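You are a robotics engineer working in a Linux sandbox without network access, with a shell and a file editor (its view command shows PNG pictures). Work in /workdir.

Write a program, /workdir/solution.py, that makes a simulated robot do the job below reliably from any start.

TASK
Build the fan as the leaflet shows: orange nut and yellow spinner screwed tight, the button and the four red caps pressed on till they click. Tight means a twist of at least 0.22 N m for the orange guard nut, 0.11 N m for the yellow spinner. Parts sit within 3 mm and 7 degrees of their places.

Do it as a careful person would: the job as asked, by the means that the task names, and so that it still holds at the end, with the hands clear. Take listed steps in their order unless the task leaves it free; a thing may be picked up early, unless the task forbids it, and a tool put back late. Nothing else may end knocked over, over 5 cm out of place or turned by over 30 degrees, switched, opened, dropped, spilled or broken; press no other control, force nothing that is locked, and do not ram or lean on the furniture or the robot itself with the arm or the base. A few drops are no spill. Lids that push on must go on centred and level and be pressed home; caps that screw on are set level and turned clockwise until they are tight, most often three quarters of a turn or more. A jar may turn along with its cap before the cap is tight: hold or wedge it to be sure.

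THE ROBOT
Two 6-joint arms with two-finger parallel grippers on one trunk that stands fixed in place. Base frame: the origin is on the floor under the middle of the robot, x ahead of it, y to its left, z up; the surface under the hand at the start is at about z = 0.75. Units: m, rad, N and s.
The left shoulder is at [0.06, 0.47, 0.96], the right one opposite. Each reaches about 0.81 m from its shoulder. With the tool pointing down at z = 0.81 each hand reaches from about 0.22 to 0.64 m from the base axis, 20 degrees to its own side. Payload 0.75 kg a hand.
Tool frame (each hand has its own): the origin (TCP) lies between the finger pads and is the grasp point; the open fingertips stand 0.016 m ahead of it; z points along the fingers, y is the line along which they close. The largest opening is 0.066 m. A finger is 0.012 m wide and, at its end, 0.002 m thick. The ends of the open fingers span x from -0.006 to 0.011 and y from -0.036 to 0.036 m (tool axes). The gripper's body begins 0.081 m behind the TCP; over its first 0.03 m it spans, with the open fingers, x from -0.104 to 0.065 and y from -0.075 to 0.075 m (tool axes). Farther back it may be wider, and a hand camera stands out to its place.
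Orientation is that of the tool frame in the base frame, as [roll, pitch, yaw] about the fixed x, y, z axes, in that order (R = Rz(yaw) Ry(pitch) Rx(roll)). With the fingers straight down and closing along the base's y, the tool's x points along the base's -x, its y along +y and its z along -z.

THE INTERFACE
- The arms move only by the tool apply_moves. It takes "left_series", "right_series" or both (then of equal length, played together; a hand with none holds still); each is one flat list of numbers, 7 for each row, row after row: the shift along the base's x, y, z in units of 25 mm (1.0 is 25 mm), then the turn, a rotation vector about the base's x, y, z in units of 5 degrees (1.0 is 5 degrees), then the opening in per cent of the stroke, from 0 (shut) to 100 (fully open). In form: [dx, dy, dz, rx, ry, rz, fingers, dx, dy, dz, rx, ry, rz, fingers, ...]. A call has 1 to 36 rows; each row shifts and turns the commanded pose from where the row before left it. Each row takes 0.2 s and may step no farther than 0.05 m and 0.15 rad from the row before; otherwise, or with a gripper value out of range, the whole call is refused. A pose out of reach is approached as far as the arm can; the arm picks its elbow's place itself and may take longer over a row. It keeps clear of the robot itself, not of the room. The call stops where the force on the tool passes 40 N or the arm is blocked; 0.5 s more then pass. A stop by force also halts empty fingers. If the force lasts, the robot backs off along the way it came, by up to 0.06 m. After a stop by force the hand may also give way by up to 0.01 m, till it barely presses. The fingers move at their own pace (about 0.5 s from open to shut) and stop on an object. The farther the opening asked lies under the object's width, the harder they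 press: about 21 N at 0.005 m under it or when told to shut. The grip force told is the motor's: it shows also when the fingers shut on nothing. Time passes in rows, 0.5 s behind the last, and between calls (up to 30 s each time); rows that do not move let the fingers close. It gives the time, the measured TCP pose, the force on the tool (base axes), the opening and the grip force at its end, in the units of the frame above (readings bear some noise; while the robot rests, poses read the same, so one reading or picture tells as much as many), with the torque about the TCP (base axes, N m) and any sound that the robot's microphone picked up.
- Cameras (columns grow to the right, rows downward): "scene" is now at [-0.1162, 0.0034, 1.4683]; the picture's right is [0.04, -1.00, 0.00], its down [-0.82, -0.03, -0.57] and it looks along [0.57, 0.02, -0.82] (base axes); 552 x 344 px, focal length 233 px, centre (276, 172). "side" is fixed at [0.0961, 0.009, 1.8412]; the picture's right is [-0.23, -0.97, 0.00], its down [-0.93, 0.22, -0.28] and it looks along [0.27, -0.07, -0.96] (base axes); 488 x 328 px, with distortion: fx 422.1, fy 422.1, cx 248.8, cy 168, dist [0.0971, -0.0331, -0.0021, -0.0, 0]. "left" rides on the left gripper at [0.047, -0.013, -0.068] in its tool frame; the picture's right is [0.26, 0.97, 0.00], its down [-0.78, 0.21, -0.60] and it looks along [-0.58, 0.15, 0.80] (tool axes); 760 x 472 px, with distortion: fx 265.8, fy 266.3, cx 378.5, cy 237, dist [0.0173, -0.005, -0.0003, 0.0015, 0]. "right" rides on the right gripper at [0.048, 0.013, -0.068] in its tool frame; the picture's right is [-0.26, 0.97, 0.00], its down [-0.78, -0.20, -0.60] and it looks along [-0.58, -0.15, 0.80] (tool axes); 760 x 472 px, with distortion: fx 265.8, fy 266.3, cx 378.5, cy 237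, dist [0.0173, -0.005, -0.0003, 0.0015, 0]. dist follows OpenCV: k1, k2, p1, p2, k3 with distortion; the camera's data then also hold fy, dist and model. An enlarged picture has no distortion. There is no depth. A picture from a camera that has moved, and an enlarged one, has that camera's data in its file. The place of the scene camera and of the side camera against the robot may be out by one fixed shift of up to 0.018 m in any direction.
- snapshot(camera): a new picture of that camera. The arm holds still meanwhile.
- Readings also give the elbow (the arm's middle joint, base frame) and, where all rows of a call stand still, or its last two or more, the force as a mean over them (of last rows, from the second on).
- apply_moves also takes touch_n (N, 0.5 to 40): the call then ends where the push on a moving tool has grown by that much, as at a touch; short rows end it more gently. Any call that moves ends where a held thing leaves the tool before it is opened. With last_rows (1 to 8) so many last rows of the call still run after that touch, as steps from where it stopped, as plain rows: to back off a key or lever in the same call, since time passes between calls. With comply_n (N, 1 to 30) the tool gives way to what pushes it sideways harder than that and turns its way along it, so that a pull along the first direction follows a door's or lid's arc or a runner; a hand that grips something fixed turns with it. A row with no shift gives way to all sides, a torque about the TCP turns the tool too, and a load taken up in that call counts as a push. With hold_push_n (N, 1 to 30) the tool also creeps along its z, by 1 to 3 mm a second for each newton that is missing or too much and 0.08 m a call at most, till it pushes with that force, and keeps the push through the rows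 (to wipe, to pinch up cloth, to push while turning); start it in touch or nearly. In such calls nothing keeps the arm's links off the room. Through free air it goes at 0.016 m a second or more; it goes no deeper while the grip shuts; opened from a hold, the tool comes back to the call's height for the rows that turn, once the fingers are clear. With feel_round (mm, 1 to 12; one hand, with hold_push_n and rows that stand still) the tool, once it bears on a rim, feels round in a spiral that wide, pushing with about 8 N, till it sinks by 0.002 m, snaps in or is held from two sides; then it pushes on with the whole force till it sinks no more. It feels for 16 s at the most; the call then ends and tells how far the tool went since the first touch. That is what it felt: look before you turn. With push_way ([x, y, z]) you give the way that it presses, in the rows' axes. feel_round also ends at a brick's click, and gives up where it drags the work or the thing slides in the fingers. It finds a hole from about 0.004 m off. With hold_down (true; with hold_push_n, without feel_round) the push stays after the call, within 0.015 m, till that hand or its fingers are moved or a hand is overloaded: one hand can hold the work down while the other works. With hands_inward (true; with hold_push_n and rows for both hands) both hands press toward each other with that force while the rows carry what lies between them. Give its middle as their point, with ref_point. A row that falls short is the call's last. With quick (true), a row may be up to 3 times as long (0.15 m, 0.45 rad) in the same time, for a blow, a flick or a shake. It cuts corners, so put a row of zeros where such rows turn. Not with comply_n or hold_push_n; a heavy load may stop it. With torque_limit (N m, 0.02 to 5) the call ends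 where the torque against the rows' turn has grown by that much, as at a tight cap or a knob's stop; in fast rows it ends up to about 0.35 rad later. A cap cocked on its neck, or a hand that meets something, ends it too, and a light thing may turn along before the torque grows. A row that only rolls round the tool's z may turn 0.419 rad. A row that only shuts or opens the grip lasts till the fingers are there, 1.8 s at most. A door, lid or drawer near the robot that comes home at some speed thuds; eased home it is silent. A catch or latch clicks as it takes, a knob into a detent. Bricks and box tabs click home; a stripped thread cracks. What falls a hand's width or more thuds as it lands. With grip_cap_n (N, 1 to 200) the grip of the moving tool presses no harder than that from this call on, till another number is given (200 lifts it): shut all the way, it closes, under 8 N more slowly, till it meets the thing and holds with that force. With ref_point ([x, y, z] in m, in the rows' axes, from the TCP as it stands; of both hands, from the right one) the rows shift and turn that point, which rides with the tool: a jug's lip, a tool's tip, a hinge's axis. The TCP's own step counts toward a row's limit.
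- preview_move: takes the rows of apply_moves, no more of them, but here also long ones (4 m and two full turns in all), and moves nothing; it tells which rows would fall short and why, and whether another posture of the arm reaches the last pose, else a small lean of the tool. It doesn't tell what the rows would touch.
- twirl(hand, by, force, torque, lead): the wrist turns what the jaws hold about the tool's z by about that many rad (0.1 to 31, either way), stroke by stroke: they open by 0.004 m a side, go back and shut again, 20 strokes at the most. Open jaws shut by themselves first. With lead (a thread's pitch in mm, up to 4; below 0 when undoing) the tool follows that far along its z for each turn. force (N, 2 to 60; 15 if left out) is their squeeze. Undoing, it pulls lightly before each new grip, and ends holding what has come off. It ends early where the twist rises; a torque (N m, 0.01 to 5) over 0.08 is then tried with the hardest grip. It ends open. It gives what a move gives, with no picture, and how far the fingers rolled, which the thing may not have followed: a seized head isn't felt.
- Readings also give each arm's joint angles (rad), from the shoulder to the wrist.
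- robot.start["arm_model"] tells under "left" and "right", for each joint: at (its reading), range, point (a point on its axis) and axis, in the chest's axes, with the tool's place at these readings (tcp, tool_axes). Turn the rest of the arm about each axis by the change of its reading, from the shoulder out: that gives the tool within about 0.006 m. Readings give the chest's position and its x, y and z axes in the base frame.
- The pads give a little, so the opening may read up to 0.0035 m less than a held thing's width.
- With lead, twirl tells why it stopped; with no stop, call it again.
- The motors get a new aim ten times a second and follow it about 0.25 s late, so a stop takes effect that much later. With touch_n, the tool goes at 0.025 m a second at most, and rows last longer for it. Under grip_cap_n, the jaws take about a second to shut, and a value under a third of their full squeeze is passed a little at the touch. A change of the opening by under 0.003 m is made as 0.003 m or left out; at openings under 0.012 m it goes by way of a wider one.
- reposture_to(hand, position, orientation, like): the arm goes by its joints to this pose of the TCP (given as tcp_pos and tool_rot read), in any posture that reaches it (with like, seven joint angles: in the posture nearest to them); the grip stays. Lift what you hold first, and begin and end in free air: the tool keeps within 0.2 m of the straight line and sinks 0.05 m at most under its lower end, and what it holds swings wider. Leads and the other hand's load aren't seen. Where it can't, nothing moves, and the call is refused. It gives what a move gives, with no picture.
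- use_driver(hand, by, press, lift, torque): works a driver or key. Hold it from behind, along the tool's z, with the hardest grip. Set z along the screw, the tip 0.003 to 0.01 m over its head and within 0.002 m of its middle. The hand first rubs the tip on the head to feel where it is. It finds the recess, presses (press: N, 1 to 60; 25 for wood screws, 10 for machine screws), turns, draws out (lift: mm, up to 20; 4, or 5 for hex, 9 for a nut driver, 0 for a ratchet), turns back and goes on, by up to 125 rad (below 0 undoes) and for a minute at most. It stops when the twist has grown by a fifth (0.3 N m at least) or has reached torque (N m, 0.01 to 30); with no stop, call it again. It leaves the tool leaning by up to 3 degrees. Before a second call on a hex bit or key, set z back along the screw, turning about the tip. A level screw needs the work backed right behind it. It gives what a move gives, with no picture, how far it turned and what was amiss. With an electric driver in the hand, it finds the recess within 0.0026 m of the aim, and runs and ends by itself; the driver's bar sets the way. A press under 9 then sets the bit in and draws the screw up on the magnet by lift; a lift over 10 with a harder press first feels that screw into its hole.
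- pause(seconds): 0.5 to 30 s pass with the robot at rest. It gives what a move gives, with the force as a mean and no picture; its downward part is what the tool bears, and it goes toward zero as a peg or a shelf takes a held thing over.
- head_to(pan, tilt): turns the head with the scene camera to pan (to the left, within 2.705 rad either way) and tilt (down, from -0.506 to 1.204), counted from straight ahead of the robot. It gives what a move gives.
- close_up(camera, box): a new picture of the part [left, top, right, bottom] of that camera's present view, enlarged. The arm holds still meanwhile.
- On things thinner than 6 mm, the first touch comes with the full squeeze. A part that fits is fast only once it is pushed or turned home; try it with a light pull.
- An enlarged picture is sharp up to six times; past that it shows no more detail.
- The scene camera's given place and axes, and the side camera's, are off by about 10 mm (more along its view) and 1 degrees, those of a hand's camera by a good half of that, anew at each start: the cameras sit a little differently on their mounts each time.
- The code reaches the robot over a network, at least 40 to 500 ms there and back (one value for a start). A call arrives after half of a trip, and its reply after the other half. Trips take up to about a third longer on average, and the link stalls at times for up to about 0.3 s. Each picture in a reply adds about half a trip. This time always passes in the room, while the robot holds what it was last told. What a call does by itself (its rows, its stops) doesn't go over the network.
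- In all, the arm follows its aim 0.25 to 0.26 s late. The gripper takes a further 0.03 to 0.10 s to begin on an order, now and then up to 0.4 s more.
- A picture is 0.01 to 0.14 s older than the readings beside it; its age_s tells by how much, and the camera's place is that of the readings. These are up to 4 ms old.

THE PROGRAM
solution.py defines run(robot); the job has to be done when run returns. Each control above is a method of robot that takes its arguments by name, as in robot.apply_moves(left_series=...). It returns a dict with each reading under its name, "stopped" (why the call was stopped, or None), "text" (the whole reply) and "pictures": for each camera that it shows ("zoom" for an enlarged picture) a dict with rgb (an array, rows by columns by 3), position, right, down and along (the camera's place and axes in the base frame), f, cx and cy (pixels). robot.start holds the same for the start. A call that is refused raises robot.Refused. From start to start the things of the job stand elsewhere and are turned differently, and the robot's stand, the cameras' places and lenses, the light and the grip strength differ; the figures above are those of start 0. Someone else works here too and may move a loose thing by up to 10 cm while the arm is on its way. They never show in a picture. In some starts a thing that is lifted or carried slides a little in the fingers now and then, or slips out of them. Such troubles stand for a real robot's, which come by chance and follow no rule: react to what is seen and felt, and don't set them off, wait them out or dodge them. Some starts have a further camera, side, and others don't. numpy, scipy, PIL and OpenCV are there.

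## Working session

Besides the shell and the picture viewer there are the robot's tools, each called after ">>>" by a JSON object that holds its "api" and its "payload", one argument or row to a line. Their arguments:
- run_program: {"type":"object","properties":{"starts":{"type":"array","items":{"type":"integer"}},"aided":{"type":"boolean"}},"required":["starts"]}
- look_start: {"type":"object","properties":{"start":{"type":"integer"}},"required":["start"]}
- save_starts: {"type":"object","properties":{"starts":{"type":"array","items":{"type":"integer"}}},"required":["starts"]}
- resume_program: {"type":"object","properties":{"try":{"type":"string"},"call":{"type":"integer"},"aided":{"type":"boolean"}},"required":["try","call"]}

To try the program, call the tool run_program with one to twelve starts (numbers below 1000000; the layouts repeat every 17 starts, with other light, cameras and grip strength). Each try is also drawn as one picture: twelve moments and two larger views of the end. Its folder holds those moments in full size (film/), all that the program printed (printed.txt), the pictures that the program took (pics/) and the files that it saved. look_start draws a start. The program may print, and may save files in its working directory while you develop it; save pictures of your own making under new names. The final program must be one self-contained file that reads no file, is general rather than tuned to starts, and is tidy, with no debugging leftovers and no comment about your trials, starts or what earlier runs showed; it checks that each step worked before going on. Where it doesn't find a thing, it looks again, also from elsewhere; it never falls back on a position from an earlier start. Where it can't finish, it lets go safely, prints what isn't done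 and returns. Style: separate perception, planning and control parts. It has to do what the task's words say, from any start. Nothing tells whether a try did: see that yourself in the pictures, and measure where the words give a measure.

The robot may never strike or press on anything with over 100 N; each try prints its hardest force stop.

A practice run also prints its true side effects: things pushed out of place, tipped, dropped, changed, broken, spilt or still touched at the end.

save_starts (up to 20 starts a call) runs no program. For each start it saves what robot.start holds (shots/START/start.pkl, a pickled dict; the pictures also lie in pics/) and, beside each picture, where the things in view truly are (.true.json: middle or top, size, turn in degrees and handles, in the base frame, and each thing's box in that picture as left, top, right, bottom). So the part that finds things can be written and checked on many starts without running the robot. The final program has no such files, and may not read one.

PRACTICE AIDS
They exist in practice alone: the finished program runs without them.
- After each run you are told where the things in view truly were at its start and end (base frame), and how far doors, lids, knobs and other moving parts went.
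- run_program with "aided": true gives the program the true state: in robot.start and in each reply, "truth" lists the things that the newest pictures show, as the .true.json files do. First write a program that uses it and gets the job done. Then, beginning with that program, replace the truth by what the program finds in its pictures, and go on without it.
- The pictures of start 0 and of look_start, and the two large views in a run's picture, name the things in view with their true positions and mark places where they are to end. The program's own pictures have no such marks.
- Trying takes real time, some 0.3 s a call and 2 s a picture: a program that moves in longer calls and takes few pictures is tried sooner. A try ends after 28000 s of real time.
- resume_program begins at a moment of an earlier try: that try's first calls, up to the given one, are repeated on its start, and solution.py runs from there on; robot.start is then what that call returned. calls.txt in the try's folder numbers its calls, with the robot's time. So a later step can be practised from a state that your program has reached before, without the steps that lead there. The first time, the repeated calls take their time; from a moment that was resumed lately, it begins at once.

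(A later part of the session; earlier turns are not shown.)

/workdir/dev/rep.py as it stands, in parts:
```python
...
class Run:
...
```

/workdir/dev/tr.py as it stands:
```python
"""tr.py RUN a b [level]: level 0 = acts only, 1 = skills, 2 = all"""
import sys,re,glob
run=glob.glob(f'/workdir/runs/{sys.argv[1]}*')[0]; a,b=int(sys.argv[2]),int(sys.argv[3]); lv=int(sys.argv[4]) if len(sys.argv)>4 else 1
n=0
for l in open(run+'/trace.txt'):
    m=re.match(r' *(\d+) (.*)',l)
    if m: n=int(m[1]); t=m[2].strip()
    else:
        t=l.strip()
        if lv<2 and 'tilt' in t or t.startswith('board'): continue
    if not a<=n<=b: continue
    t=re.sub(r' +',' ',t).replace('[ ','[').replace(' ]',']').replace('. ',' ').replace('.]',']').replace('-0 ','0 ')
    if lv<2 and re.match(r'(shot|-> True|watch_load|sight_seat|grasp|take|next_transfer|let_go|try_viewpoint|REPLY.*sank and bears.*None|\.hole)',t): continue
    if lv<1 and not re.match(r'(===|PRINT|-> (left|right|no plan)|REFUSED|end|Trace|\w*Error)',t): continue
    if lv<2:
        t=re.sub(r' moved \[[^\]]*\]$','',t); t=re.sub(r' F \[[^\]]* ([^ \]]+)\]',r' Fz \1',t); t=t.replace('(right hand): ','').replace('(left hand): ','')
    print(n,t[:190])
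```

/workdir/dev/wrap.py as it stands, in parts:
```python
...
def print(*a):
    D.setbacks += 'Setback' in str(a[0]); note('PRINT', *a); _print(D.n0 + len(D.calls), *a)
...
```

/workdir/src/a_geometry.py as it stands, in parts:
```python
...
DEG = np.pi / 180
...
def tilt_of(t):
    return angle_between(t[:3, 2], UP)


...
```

```bash
cd /workdir && python dev/tr.py 053_start5 0 170 0 | cut -c1-200; cat src/i_holds.py src/j_station.py
```

```text
58 === act 0 cpu 9 wall 82
63 -> right button [405 -88.9 768.1] tilt 94.0 yaw 172.2 err [1.4 -4.2 1.5] tilt 0 tilt 90 cost 18.2 to [425.8 -232.6 768] (70s)
66 === act 1 cpu 81 wall 191
66 -> right spinner [575 -121.1 757.4] tilt 0.0 yaw -0.0 err [3 -6.1 -0.1] tilt 0 tilt 15 cost 1.4 to [430 -260 757]
95 === act 2 cpu 84 wall 218
95 -> right front guard [601.3 -246.7 757.5] tilt 0.1 yaw -0.8 err [1.3 -6.7 0.5] tilt 0 tilt 8 cost 1.1 to [610 -400 757]
120 === act 3 cpu 87 wall 239
120 -> right nut [673 -115.2 757.1] tilt 0.3 yaw 0.0 err [3 -7.2 0.2] tilt 0 tilt 38 cost 4.1 to [590 -240 757]
149 === act 4 cpu 90 wall 266
149 PRINT Setback: no way is found to fit the button.
149 === act 5 cpu 288 wall 465
155 PRINT Setback: no way is found to fit the button.
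155 === act 6 cpu 470 wall 658
159 PRINT Setback: no way is found to fit the button.
159 === act 7 cpu 647 wall 843
159 end cpu 647 wall 843

# ======================================================================================
# Planning: how to hold a part and where to take it
# ======================================================================================

FULL_OPENING = 66 * MM
LOOK_BACK = 55 * MM         # how far short of a part the hand stops to look at it
HOVER = 12 * MM             # how high a part is held over its seat for the last look
STEEPEST = 38 * DEG         # how far the hand can lean just above the board
RELAY_COST = 3.0
LYING_COST = 12.0
YAWS = np.arange(24) * 15 * DEG


@dataclass
class Grip:
    """Where the pads take a part."""
    height: float
    width: float
    gap: float = 14 * MM    # how much wider the fingers open to pass it
    radius: float = 0.0     # how far from its axis

    @property
    def wide(self):
        return min(FULL_OPENING, self.width + self.gap)

    @property
    def loose(self):
        """The opening that just frees the part."""
        return self.width + 8 * MM


GRIPS = {FOOT: Grip(107 * MM, 27 * MM), REAR: Grip(36 * MM, 5 * MM, 23 * MM, 85.5 * MM),
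         FRONT: Grip(51 * MM, 40 * MM), PROPELLER: Grip(24.5 * MM, 32.2 * MM), NUT: Grip(10 * MM, 47.7 * MM),
         SPINNER: Grip(12 * MM, 27 * MM), BUTTON: Grip(11 * MM, 22 * MM), CAP: Grip(12 * MM, 16 * MM)}


def hold_pose(kind, side, tilt, hand=1):
    """The tool's pose in a part's frame. A leaning hand holds nearer to its tips, which keeps them off the floor."""
    grip, rotation = GRIPS[kind], facing(side, tilt)
    pad = np.array([3.6, 0, 11 + 3 * np.sin(2 * tilt) ** 2]) * MM
    return pose(grip.height * UP + hand * grip.radius * level(side + np.pi / 2) - rotation @ pad, rotation)


def likenesses(kind):
    """The turns about its axis that make no difference to a part's fit."""
    return turns_about_z(np.arange(4) * np.pi / 2 if kind in (REAR, FRONT) else YAWS)


@functools.cache
def holds_of(kind):
    """The tilts of the distinct ways to hold a part, and their poses by way and by likeness."""
    tilts = [0, 8, 15, 22, 28, 33, 38, 42] + [52, 58, 90, 135] * (kind in SMALL)
    ways = list(itertools.product(YAWS[:6] if kind in (REAR, FRONT) else [0.0],
                                  np.unique(np.outer(tilts, [DEG, -DEG])), (1, -1) if kind is REAR else (1,)))
    return np.array([way[1] for way in ways]), np.array([likenesses(kind) @ hold_pose(kind, *way) for way in ways])


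def tilt_cost(tilts):
    steepness = (np.minimum(np.abs(tilts), 50 * DEG) / (30 * DEG)) ** 2
    return 0.5 * (steepness + steepness ** 2) * np.where(tilts < 0, 1.3, 1)


def add_crowding(costs, obstacles, tools, opening, chain=None):
    for index in zip(*np.nonzero(np.isfinite(costs))):
        costs[index] += obstacles.crowding(tools[index], opening, chain)
    return costs


def pick_costs(chain, kind, tools, obstacles=None):
    """What it costs to take or leave a part at each of an array of tool poses."""
    costs = chain.strain(tools) + 0.2 * chain.strain(backed(tools, LOOK_BACK)) + 5 * tools[..., 2, 1] ** 2
    costs[tools[..., 2, 2] > -np.cos(48 * DEG)] = np.inf
    return add_crowding(costs, obstacles, tools, GRIPS[kind].wide, chain) if obstacles else costs


def seat_costs(chain, step, tools, obstacles=None):
    """What it costs to bring a part home with each of an array of tool poses."""
    costs = chain.strain(lifted(tools, step.over + HOVER)) + 0.2 * chain.strain(tools)
    costs[tools[..., 2, 2] > -np.cos(48 * DEG)] = np.inf
    return add_crowding(costs, obstacles, tools, GRIPS[step.kind].loose, chain) if obstacles else costs


@functools.cache
def seat_crowding(step):
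    """The crowding of each of a part's holds at its seat, which is the same wherever the fan stands."""
    place = pose(WORK_PLACE)
    obstacles = Obstacles(World(place, None, []).before(step, place), walls=False)
    tools = place @ step.home @ holds_of(step.kind)[1]
    costs = np.where(tools[..., 2, 2] < -np.cos(48 * DEG), 0, np.inf)
    return add_crowding(costs, obstacles, tools, GRIPS[step.kind].loose)


def seat_costs_by_way(chain, step, foot_place, obstacles=None):
    tilts, holds = holds_of(step.kind)
    costs = seat_costs(chain, step, foot_place @ step.home @ holds, obstacles)
    return (costs if obstacles else costs + seat_crowding(step)).min(1) + tilt_cost(tilts)


@dataclass
class Transfer:
    """A part to be taken by an arm with a hold; it goes to a spot on the board, or else to a step's seat."""
    cost: float
    side: str = None
    part: Part = None
    hold: np.ndarray = None
    spot: np.ndarray = None
    step: Step = None


NO_TRANSFER = Transfer(np.inf)


def cheapest(plans):
    return min([NO_TRANSFER, *plans], key=lambda plan: plan.cost)


def plan_fitting(chains, world, parts, step):
    """The best way to take one of these parts straight to its seat."""
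    holds, obstacles, plans = holds_of(step.kind)[1], Obstacles(world), []
    for side, chain in chains.items():
        seats = seat_costs_by_way(chain, step, world.foot.place, obstacles)
        ways = np.flatnonzero(np.isfinite(seats))
        for part in parts if len(ways) else []:
            costs = pick_costs(chain, part.kind, part.place @ holds[ways], obstacles) + seats[ways, None]
            best = np.unravel_index(np.argmin(costs), costs.shape)
            plans.append(Transfer(costs[best], side, part, holds[ways][best], step=step))
    return cheapest(plans)


def plan_seating(chain, world, step, held):
    """The turn about its axis with which a part in the hand is best brought home; None if there is none."""
    turns = likenesses(step.kind) if step.kind in (REAR, FRONT) else turns_about_z(np.arange(72) * 5 * DEG)
    tools = world.seat(step) @ turns @ inverse(held)
    costs = seat_costs(chain, step, tools, Obstacles(world))
    return turns[np.argmin(costs)] if np.isfinite(costs.min()) else None


def plan_push(chains, world, step):
    """How the shut fingertips are best set on the top of a part at its home."""
    obstacles, plans = Obstacles(world.before(step, world.foot.place)), []
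    tips = np.array([3.6 * MM, 0, FINGER_SECTIONS[-1, 0]])
    for (side, chain), tilt in itertools.product(chains.items(), np.array([0, 10, 20, 30, 40]) * DEG):
        holds = np.array([pose(step.kind.height * UP - facing(yaw, tilt) @ tips, facing(yaw, tilt)) for yaw in YAWS])
        tools = world.seat(step) @ holds
        costs = add_crowding(chain.strain(lifted(tools, 15 * MM)) + tilt_cost(tilt), obstacles, tools, 0.0, chain)
        plans.append(Transfer(costs.min(), side, world.fitted[step], holds[np.argmin(costs)], step=step))
    return cheapest(plans)


def plan_lowering(chain, world, kind, spot, hold, held):
    """The tool's pose for setting down a part that lies in the hand otherwise than the planned hold has it."""
    planned, obstacles = spot @ hold, Obstacles(world)
    righting = rotvec(rot_between((planned @ held)[:3, 2], spot[:3, 2]))
    for share in (1.0, 0.5, 0.0):
        tool = nudged(planned, np.r_[0, 0, 0, share * righting])
        points = apply(tool @ held, kind.mesh.points)
        tool = shifted(tool, np.r_[(spot - tool @ held)[:2, 3], (world.floor(points) - points[:, 2]).max()])
        if np.isfinite(chain.strain(tool) + obstacles.crowding(tool, GRIPS[kind].wide, chain)):
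            break
    return tool


def resting_pose(kind, tilt):
    """How a part that is held with a tilt is set down: upright, at a lean that it drops back from, or on its side."""
    if abs(tilt) > 70 * DEG:
        return lying_pose(kind, np.sign(tilt))
    lean = np.sign(tilt) * max(0.0, abs(tilt) - STEEPEST)
    return pose(kind.radius * abs(np.sin(lean)) * UP, rot_y(lean))


def settled(spot):
    """Where a part ends up once it is let go at a spot."""
    return spot if tilt_of(spot) > 1 else lifted(righted(spot), BOARD_TOP - spot[2, 3])


def free_spots(kind, board, taken):
    """Places on the board where a part can stand clear of these points, and what their nearness costs."""
    margin = [55 * MM, -61 * MM] if kind is FRONT else min(kind.radius, 40 * MM) + 15 * MM
    spots = apply(board, level_grid(np.zeros(3), BOARD_HALF - margin, 20 * MM).reshape(-1, 3))
    gaps = cKDTree(taken[:, :2]).query(spots[:, :2])[0] - kind.radius
    return spots[gaps > 15 * MM], 2 * shortfall(gaps[gaps > 15 * MM], 60 * MM) ** 2


class Prospect:
    """How a part could be taken on from one place or another once its turn has come, with the foot at a station."""

    def __init__(self, chains, world, part, station):
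        steps = world.steps_for(part.kind)
        self.chains, self.kind = chains, part.kind
        self.world = world.before(steps[0], station).without(part)
        self.obstacles = Obstacles(self.world)
        self.seats = {side: np.min([seat_costs_by_way(chain, step, station) for step in steps], 0)
                      for side, chain in chains.items()}

    def cost(self, place, exact=True):
        """The cost of taking it to its seat if it stands, else of standing it up."""
        tilts, holds = holds_of(self.kind)
        best = np.inf
        for side, chain in self.chains.items():
            after = self.seats[side] if tilt_of(place) < 1 else np.where(np.abs(tilts) < 70 * DEG, LYING_COST, np.inf)
            ways = np.isfinite(after)
            picks = pick_costs(chain, self.kind, place @ holds[ways], self.obstacles if exact else None)
            best = (picks + after[ways, None]).min(initial=best)
        return best


def relay_options(chain, side, part, picks, spots, spot_costs):
    """Ways for an arm to set a part down, costed as if nothing else stood near the spot."""
    tilts, holds = holds_of(part.kind)
    ways = np.flatnonzero(np.isfinite(picks.min(1)))
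    if not len(ways):
        return
    chosen = holds[ways, np.argmin(picks[ways], 1)]
    tools = turns_about_z(YAWS) @ np.array([resting_pose(part.kind, tilts[way]) @ holds[way, 0] for way in ways])[:, None]
    way_costs = picks.min(1) + tilt_cost(tilts) + LYING_COST * (np.abs(tilts) > 70 * DEG)
    for spot, spot_cost in zip(spots, spot_costs):
        costs = pick_costs(chain, part.kind, shifted(tools, spot)) + way_costs[ways, None]
        for way, turn in zip(*np.unravel_index(np.argsort(costs, None)[:24:4], costs.shape)):
            place = shifted(tools[way, turn], spot) @ inverse(chosen[way])
            yield Transfer(costs[way, turn] + spot_cost, side, part, chosen[way], place)


def plan_relay(chains, world, part, station, keep_clear=()):
    """The best way to set a part down so that it can be fitted when the foot is at a station."""
    kind, prospect, rest = part.kind, Prospect(chains, world, part, station), world.without(part)
    now, meanwhile = Obstacles(world), Obstacles(rest)
    spots, costs = free_spots(kind, world.board, np.vstack([rest.cloud(), prospect.world.cloud(), *keep_clear]))
    costs += np.linalg.norm(spots - part.place[:3, 3], axis=1) + [prospect.cost(pose(spot), False) for spot in spots]
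    options = [plan for side, chain in chains.items() for plan in relay_options(
        chain, side, part, pick_costs(chain, kind, part.place @ holds_of(kind)[1], now), spots, costs)]
    plans = []
    for plan in sorted(options, key=lambda plan: plan.cost):
        if len(plans) == 20 or plan.cost >= cheapest(plans).cost:
            break
        plan.cost += meanwhile.crowding(plan.spot @ plan.hold, GRIPS[kind].wide, chains[plan.side])
        if np.isfinite(plan.cost):
            plan.cost += prospect.cost(settled(plan.spot)) - min(prospect.cost(settled(plan.spot), False), LYING_COST)
            plans += [plan] * bool(np.isfinite(plan.cost))
    return cheapest(plans)


def plan_fetching(chains, world, part, station, keep_clear=()):
    """A relay for a part, or else for one that stands in the way of the hand that would take it."""
    plan = plan_relay(chains, world, part, station, keep_clear)
    if plan.part:
        return plan
    plan = plan_relay(chains, World(world.board, world.foot, [part], world.fitted), part, station, keep_clear)
    if not plan.part:
        return plan
    tool = part.place @ plan.hold
    hand = apply(tool, HAND_CLOUD)
    for other in sorted(world.without(part).loose, key=lambda other: length((other.place - part.place)[:3, 3])):
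        if Obstacles(World(world.board, other, []), walls=False).hand_room(tool, GRIPS[part.kind].wide) < 5 * MM:
            low = hand[hand[:, 2] < BOARD_TOP + other.kind.height]
            plan = plan_relay(chains, world, other, station, [low, *keep_clear])
            if plan.part:
                return plan
    return NO_TRANSFER

# ======================================================================================
# Planning: where to build the fan
# ======================================================================================

EDGE_MARGIN = 68 * MM       # how far inside the board's edge the shaft has to stay
SCREW_LOOK = 25 * MM        # how high over its grip the hand looks at a part that it is going to screw on


def screwing_pose(chain, step, foot_place, wrist=0.0):
    """The tool right over a part on the shaft, its fingertips clear of what the part comes down on."""
    point = apply(foot_place, step.home[:3, 3] + (6.5 * MM + FINGER_SECTIONS[-1, 0]) * UP)
    return pose(point, facing(heading(point - chain.shoulder) - wrist))


def screwing_cost(chain, step, foot_place):
    tool = screwing_pose(chain, step, foot_place)
    return float(chain.strain(tool) + chain.strain(lifted(tool, SCREW_LOOK)))


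def waypoints(start, end, count):
    return [nudged(start, difference(end, start) * share) for share in np.linspace(0, 1, count)]


def stands_at(world, station):
    motion = difference(station, world.foot.place)
    return length(motion[:3]) < 12 * MM and length(motion[3:]) < 6 * DEG


def lane_to(world, station):
    """Points that the foot's sole sweeps on its way to a station."""
    sole = FOOT.cloud[FOOT.cloud[:, 2] < 6 * MM][::8]
    return np.vstack([apply(place, sole) for place in waypoints(world.foot.place, station, 6)])


def in_the_way(world, station):
    if stands_at(world, station):
        return []
    lane = cKDTree(lane_to(world, station)[:, :2])
    return [part for part in world.loose if lane.query(part.place[:2, 3])[0] < part.kind.radius + 15 * MM]


def station_cost(chains, world, station, picks):
    """An estimate of what it costs to do the steps that are left with the foot at a station."""
    steps = world.steps_left
    cost = sum(min(screwing_cost(chain, step, station) for chain in chains.values()) for step in steps if step.twist)
    blocking, unused = in_the_way(world, station) if np.isfinite(cost) else [], list(world.loose)
    for step in steps:
        if not np.isfinite(cost):
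            break
        seats, options = {side: seat_costs_by_way(chain, step, station) for side, chain in chains.items()}, {}
        for part in (part for part in unused if part.kind is step.kind):
            fetcher = min(chains, key=lambda side: length(part.place[:3, 3] - chains[side].shoulder))
            relays = [seats[side].min() + RELAY_COST * (1 + 2 * (side != fetcher) + (part.kind not in SMALL))
                      for side in chains]
            overhung = length((part.place - station)[:2, 3]) < 0.14 + part.kind.radius / 2 and step not in STEPS[:2]
            direct = [] if overhung or part in blocking else [(picks[side, part] + seats[side]).min() for side in chains]
            options[part] = min(relays + direct)
        if options:
            part = min(options, key=options.get)
            cost += options[part]
            unused.remove(part)
    motion = difference(station, world.foot.place)
    return cost + RELAY_COST * (not stands_at(world, station)) + 6 * length(motion[:3]) + 2 * length(motion[3:])


def likely_stations(chains, world):
    """Places for the foot that promise well, with the estimates of their costs; its present place comes first."""
    obstacles = Obstacles(World(world.board, Part(FOOT, lifted(world.foot.place, -1.0)), world.loose))
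    picks = {(side, part): pick_costs(chain, part.kind, part.place @ holds_of(part.kind)[1], obstacles).min(1)
             for side, chain in chains.items() for part in world.loose}
    here, reach = world.foot.place, BOARD_HALF - EDGE_MARGIN
    grid = np.stack(np.meshgrid(np.linspace(-1, 1, 13), np.linspace(-1, 1, 45), [0]), -1).reshape(-1, 3)
    points = [point for point in apply(world.board, grid * np.r_[reach, 0]) if length(point - here[:3, 3]) < 0.3]
    stations = [pose(point, rot_z(heading(here[:3, 0]) + turn * 18 * DEG)) for point in points for turn in range(-2, 3)]
    costs = [station_cost(chains, world, station, picks) for station in stations]
    likely = [(station_cost(chains, world, here, picks), here)]
    for index in np.argsort(costs):
        if all(length(difference(stations[index], other) * [1, 1, 1, 0, 0, 0.05]) > 35 * MM for _, other in likely[1:]):
            likely.append((costs[index], stations[index]))
    return [(cost, station) for cost, station in likely[:9] if np.isfinite(cost)]


def handle_of(world):
    """The part by which the fan can be drawn along, if there is one."""
    last = world.fan[-1]
    return world.foot if last.kind in (FOOT, BUTTON, REAR) else last if last.kind in (NUT, SPINNER) else None


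def plan_drag(chains, world, station):
    """How to draw the fan to a station, or else as far towards it as one hold allows."""
    handle = handle_of(world)
    kind, (tilts, holds) = handle.kind, holds_of(handle.kind)
    obstacles, here = Obstacles(world), world.foot.place
    tools = handle.place @ holds
    starts = {side: pick_costs(chain, kind, tools, obstacles) + tilt_cost(tilts)[:, None]
              for side, chain in chains.items()}
    for share in (1.0, 0.7, 0.5, 0.3):
        motion, plans = nudged(here, difference(station, here) * share) @ inverse(here), []
        for side, chain in chains.items():
            costs = starts[side] + chain.strain(lifted(motion @ tools, 25 * MM)) + chain.strain(lifted(tools, 25 * MM))
            costs[np.abs(chain.solve(motion @ tools) - chain.solve(tools)).max(-1) > 2] = np.inf
            best = np.unravel_index(np.argmin(costs), costs.shape)
            plans.append(Transfer(costs[best], side, handle, holds[best], motion @ handle.place))
        if cheapest(plans).part:
            return cheapest(plans)
    return NO_TRANSFER


def plan_clearing(chains, world, station):
    """A relay for a part that is in the foot's way or hard to fit from where it is; none when nothing is left."""
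    blocking, lane = in_the_way(world, station), [lane_to(world, station)]
    for part in sorted(world.loose, key=lambda part: part.kind.radius):
        cost = np.inf if part in blocking else Prospect(chains, world, part, station).cost(part.place)
        if cost > RELAY_COST:
            plan = (plan_relay if np.isfinite(cost) else plan_fetching)(chains, world, part, station, lane)
            if plan.cost + 1 < cost:
                return plan
    return NO_TRANSFER


def plan_next(chains, world, station):
    """The next transfer of the job. Parts are laid out before the rear guard goes on and before the fan is moved."""
    step, there = world.steps_left[0], stands_at(world, station)
    parts = [part for part in world.loose if part.kind is step.kind]
    fitting = plan_fitting(chains, world, parts, step)
    if step.kind is BUTTON and fitting.cost < 2.5:
        return fitting
    if step.kind is REAR or not there:
        plan = plan_clearing(chains, world, station)
        if plan.part:
            return plan
    if not there:
        return NO_TRANSFER if in_the_way(world, station) else plan_drag(chains, world, station)
    return fitting if fitting.part else cheapest(plan_fetching(chains, world, part, station) for part in parts)


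def rehearse(chains, world, station, limit):
    """Plans the rest of the job on a copy of the world. Gives its cost, in which steps left undone weigh heavily."""
    world, cost = world.copy(), 0.0
    while world.steps_left and cost < limit:
        plan = plan_next(chains, world, station)
        if not plan.part:
            break
        if plan.step:
            plan.part.place = world.seat(plan.step)
            world.fit(plan.part, plan.step)
        elif plan.part in world.fan:
            world.move_fan(plan.spot @ inverse(plan.part.place))
        else:
            plan.part.place = settled(plan.spot)
        cost += plan.cost if plan.step else RELAY_COST + plan.cost / 2
    return cost + 100 * len(world.steps_left)


def plan_station(chains, world):
    """Where the foot should stand for the rest of the job, which may be where it is."""
    best, least = world.foot.place, np.inf
    for estimate, station in likely_stations(chains, world) if handle_of(world) else []:
        if estimate + 4 < least:
            cost = rehearse(chains, world, station, min(least, 100))
            if cost < least:
                best, least = station, cost
    return best
```

```bash
cd /workdir && python dev/tr.py 053_start5 58 70 2 | cut -c1-170 | grep -v 'creep'; python dev/tr.py 053_start5 149 156 2 | cut -c1-170 | grep -i 'button'; cat > tmp/a.py <<'E'
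exec(open('/workdir/dev/rep.py').read())
r=Run('053_start0')
for k in (4,5):
    for n,p in r.L['states'][k]['world']['loose']:
        if n=='cap': print(k,n,p[:3,3]*1e3,tilt_of(p)/DEG)
E
python tmp/a.py; cat src/g_calibration.py
```

```text
58 shot 23 right 2
58 .fingers 0.98/279
58 -> None [7.4 6.8 -1.6] [0.1 0.2 0.3 -0.9 -0.1 0.3 0.6 0.1 0.5] scene [5.1 -4.3 19.4 -0.7 -0.7 -0.5] (4s)
58 === act 0 cpu 9 wall 82
58 survey
63 shot 24 scene 4
63  0.80/754 rear guard [608 354.5 756.9] tilt 0.0 yaw -0.6 err [8 -5.5 -0.7] tilt 0 moved [-0.2 -0.2 -0.1 0 0.1 -0]
63  0.95/609 propeller [476.4 210.7 756.9] tilt 0.1 yaw -2.5 err [6.4 -4.3 -0.1] tilt 0 moved [-0.2 0 -0.2 -0.1 0 0]
63  0.57/405 front guard [601.6 -246.8 757.3] tilt 0.2 yaw -0.8 err [1.6 -6.8 0.3] tilt 0 moved [0.3 -0.1 -0.2 -0.1 -0.1 -0]
63  0.88/411 foot [565.8 39.8 756.3] tilt 0.3 yaw -179.0 err [6.5 -6.1 -0.7] tilt 0 moved [0.7 0.1 -0.7 0.3 0 -0]
63 .s 0.91/157 nut [673 -115.2 757.1] tilt 0.3 yaw 0.0 err [3 -7.2 0.2] tilt 0
63 .s 0.96/90 spinner [575 -121.1 757.4] tilt 0.0 yaw -0.0 err [3 -6.1 -0.1] tilt 0
63 .s 1.00/40 cap [439.3 -311 757.3] tilt 0.1 yaw -0.0 err [0.3 -5 0.3] tilt 0
63 .s 1.00/40 cap [396.4 -303.6 757.2] tilt 0.1 yaw 0.0 err [0.4 -4.6 0.2] tilt 0
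63 .s 1.00/39 cap [487 -266.5 757.3] tilt 0.0 yaw -0.0 err [1 -5.5 0.3] tilt 0
63 .s 1.00/39 cap [475.5 -209.1 757.3] tilt 0.0 yaw -0.0 err [1.5 -5.1 0.3] tilt 0
63 .s 1.00/88 button [405 -88.9 768.1] tilt 94.0 yaw 172.2 err [1.4 -4.2 1.5] tilt 0
63 -> None
63 foot [565.8 39.8 756.3] tilt 0.3 yaw -179.0 err [6.5 -6.1 -0.7] tilt 0
63 rear guard [608.1 354.7 757] tilt 0.1 yaw -0.6 err [8.1 -5.3 -0.6] tilt 0
63 propeller [476.6 210.7 757.1] tilt 0.1 yaw -2.5 err [6.5 -4.3 0.1] tilt 0
63 front guard [601.3 -246.7 757.5] tilt 0.1 yaw -0.8 err [1.3 -6.7 0.5] tilt 0
63 nut [673 -115.2 757.1] tilt 0.3 yaw 0.0 err [3 -7.2 0.2] tilt 0
63 spinner [575 -121.1 757.4] tilt 0.0 yaw -0.0 err [3 -6.1 -0.1] tilt 0
63 cap [439.3 -311 757.3] tilt 0.1 yaw -0.0 err [0.3 -5 0.3] tilt 0
63 cap [396.4 -303.6 757.2] tilt 0.1 yaw 0.0 err [0.4 -4.6 0.2] tilt 0
63 cap [487 -266.5 757.3] tilt 0.0 yaw -0.0 err [1 -5.5 0.3] tilt 0
63 cap [475.5 -209.1 757.3] tilt 0.0 yaw -0.0 err [1.5 -5.1 0.3] tilt 0
63 button [405 -88.9 768.1] tilt 94.0 yaw 172.2 err [1.4 -4.2 1.5] tilt 0
63 next_transfer
63 plan_station
63 -> [463 -106 757] (69s)
63 -> right button [405 -88.9 768.1] tilt 94.0 yaw 172.2 err [1.4 -4.2 1.5] tilt 0 tilt 90 cost 18.2 to [425.8 -232.6 768] (70s)
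63 take right button [405 -88.9 768.1] tilt 94.0 yaw 172.2 err [1.4 -4.2 1.5] tilt 0 tilt 90 cost 18.2 to [425.8 -232.6 768]
63 grasp right button [405 -88.9 768.1] tilt 94.0 yaw 172.2 err [1.4 -4.2 1.5] tilt 0 tilt 90 cost 18.2 to [425.8 -232.6 768]
66 shot 25 right 2
66  0.55/162 button [410.3 -89.4 762.7] tilt 121.5 yaw 165.4 err [5.2 -5.7 -7.7] tilt 0 moved [5.3 -0.5 -5.3 4.6 27.2 -9]
66 .hole 0.29
66 -> False
66 -> False
66 === act 1 cpu 81 wall 191
66 next_transfer
66 -> right spinner [575 -121.1 757.4] tilt 0.0 yaw -0.0 err [3 -6.1 -0.1] tilt 0 tilt 15 cost 1.4 to [430 -260 757]
66 take right spinner [575 -121.1 757.4] tilt 0.0 yaw -0.0 err [3 -6.1 -0.1] tilt 0 tilt 15 cost 1.4 to [430 -260 757]
66 grasp right spinner [575 -121.1 757.4] tilt 0.0 yaw -0.0 err [3 -6.1 -0.1] tilt 0 tilt 15 cost 1.4 to [430 -260 757]
69 shot 26 right 2
69 .s 0.97/333 spinner [573.6 -121.2 757.9] tilt 0.1 yaw 0.0 err [1.6 -6.2 0.4] tilt 0
69 .hole 0.02
149 PRINT Setback: no way is found to fit the button.
155  0.95/83 button [411.9 -89.2 764.2] tilt 120.5 yaw 167.3 err [7 -5 -6.1] tilt 0 moved [1.6 0.3 1.5 1.6 -1.5 3]
155 button [410.3 -89.4 762.7] tilt 121.5 yaw 167.4 err [5.2 -5.7 -7.7] tilt 0
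155 PRINT Setback: no way is found to fit the button.
4 cap [ 319.728 -286.696  757.261] 0.17335529587845036
4 cap [ 395.096 -229.49   757.182] 0.25629316620835296
4 cap [ 318.18  -367.74   757.099] 0.1223389238475577
4 cap [ 469.567 -200.653  774.458] 179.56055040682045
5 cap [ 319.728 -286.696  757.261] 0.17335529587845036
5 cap [ 395.096 -229.49   757.182] 0.25629316620835296
5 cap [ 318.18  -367.74   757.099] 0.1223389238475577
5 cap [ 469.567 -200.653  774.458] 179.56055040682045

# ======================================================================================
# Perception: where the cameras and the joints truly stand
# ======================================================================================

JOINT_DOUBT = np.array([1.0, 1.0, 1.0, 2.0, 2.0, 2.0]) * DEG
HAND_MOUNT_DOUBT = np.repeat([6 * MM, 0.6 * DEG], 3)
SCENE_MOUNT_DOUBT = np.repeat([20 * MM, 1.2 * DEG], 3)


class Lens:
    """A camera's true place, on a hand's tool or else in the room, and the errors of that arm's readings."""

    def __init__(self, told, chain=None):
        self.told, self.chain = told, chain
        self.errors = np.zeros(12)      # the step from the told mount to the true one; true less read joint angles
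        self.doubt = np.r_[HAND_MOUNT_DOUBT if chain else SCENE_MOUNT_DOUBT, JOINT_DOUBT]
        self.gains = np.ones(3)

    @property
    def mount(self):
        return nudged(self.told, self.errors[:6])

    def angles(self, view):
        return self.chain.solve(view.told @ inverse(self.told)) + self.errors[6:]

    def carrier(self, view):
        """The true pose of what carried the camera when it took a view."""
        return self.chain.forward(self.angles(view)) if self.chain else np.eye(4)

    def shot(self, views, opening=None):
        fingers = [(finger_mesh(opening), inverse(self.mount))] if self.chain else []
        carrier = self.carrier(views[0])
        return Shot(views, carrier @ self.mount, carrier, fingers)

    def slopes(self, view, point):
        """How the errors shift and turn a thing that is seen at a point."""
        carrier, slope = self.carrier(view), np.zeros((6, 12))
        axes = carrier[:3, :3]
        slope[:3, :3] = slope[3:, 3:6] = axes
        slope[:3, 3:6] = np.cross(axes.T, point - (carrier @ self.mount)[:3, 3]).T
        if self.chain:
            slope[:, 6:] = self.chain.jacobian(self.angles(view), apply(inverse(carrier), point))
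        return slope


@dataclass
class Sighting:
    """A fit in a camera's frame: of a part at rest, or of the hand's own fingers if part is None."""
    lens: Lens
    view: View
    fit: Fit
    part: object = None


def sight_fingers(lens, view, opening, first):
    """A sighting of the fingers, which a first look has to seek in a wider range; None if they do not show well."""
    mesh, guess = finger_mesh(opening), inverse(lens.mount)
    offsets = level_grid(np.zeros(3), [8.5 * MM * first] * 2, 8 * MM).reshape(-1, 3)
    fits = [fit_shape([view], mesh, guess, spread(8 * MM, 1 * DEG), (), 6 * MM if first else 3 * MM, shifted(guess, offset))
            for offset in offsets]
    best = max(fits, key=lambda fit: fit.share)
    return Sighting(lens, view, best) if best.share > 0.8 else None


def sight_landmark(lens, shot, part, others, within):
    """A sighting of a large part that may be this far from its known place; None if it does not show well."""
    seen = apply(inverse(shot.camera), part.place[:3, 3])
    if seen[2] < 0.05 or not shot.views[0].inside(shot.views[0].project(seen), 20) or (lens.chain and length(seen) > 0.5):
        return None
    guess = part.place
    if within > 12 * MM:
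        found = search(shot, part.kind, np.r_[guess[:2, 3], BOARD_TOP], (within, within),
                       heading(guess[:3, 0]) + np.arange(-2, 3) * 0.08)
        if not found or found[0][0] < LEAST_SCORE[part.kind]:
            return None
        guess = found[0][1]
    fit = measure(shot, part.kind, guess, others, 20 * MM, 5 * DEG, min(within, 10 * MM))
    good = fit.share > LEAST_SHARE and fit.count > 50
    return Sighting(lens, shot.views[0], fit.moved(inverse(shot.camera)), part) if good else None


def sighting_terms(sighting):
    """How far a sighting puts its thing from where it is thought to be; the slope and covariance of that."""
    lens, view = sighting.lens, sighting.view
    carrier = lens.carrier(view)
    seen = sighting.fit.moved(carrier @ lens.mount)
    slope, distance = lens.slopes(view, seen.place[:3, 3]), length(sighting.fit.place[:3, 3])
    if sighting.part is None:
        slope[:, 6:] = 0
        return difference(seen.place, carrier), slope, seen.cover + spread(0.1 * MM, 1 * DEG)
    cover = seen.cover + spread(0.15 * MM + distance / 1000, 0.2 * DEG)
    ray = seen.place[:3, 3] - (carrier @ lens.mount)[:3, 3]
    cover[:3, :3] += np.outer(ray, ray) / 400 ** 2
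    return difference(seen.place, sighting.part.place), slope, cover


def calibrate(lenses, sightings):
    """Finds the errors of all lenses and the poses of the sighted parts, which stand on the board as a rule."""
    parts = list(dict.fromkeys(s.part for s in sightings if s.part))
    first = dict(zip(lenses + parts, np.cumsum([0] + [12] * len(lenses) + [6] * len(parts))))
    size = 12 * len(lenses) + 6 * len(parts)
    for tolerance in (1e3, 30, 10, 4, 2, 2, 2):
        normal, right = np.eye(size) * 1e-3, np.zeros(size)

        def add(miss, cover, slopes, robust=True):
            slope = np.zeros((len(miss), size))
            for thing, block in slopes.items():
                slope[:, first[thing]:first[thing] + block.shape[1]] = block
            weight = np.linalg.inv(cover)
            if robust:
                weight /= 1 + miss @ weight @ miss / len(miss) / tolerance ** 2
            normal[:] += slope.T @ weight @ slope
            right[:] -= slope.T @ weight @ miss

        for lens in lenses:
            add(lens.errors, np.diag(lens.doubt ** 2), {lens: np.eye(12)}, robust=False)
        for part in parts:
            lean = rotvec(rot_between(UP, part.place[:3, 2]))[:2]
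            add(np.r_[part.place[2, 3] - BOARD_TOP, lean], np.diag([0.7 * MM, 0.15 * DEG, 0.15 * DEG]) ** 2,
                {part: np.eye(6)[2:5]})
        for sighting in sightings:
            miss, slope, cover = sighting_terms(sighting)
            add(miss, cover, {sighting.lens: slope, **({sighting.part: -np.eye(6)} if sighting.part else {})})
        step = np.linalg.solve(normal, right)
        for lens in lenses:
            lens.errors += step[first[lens]:][:12]
        for part in parts:
            part.place = nudged(part.place, step[first[part]:][:6])
```

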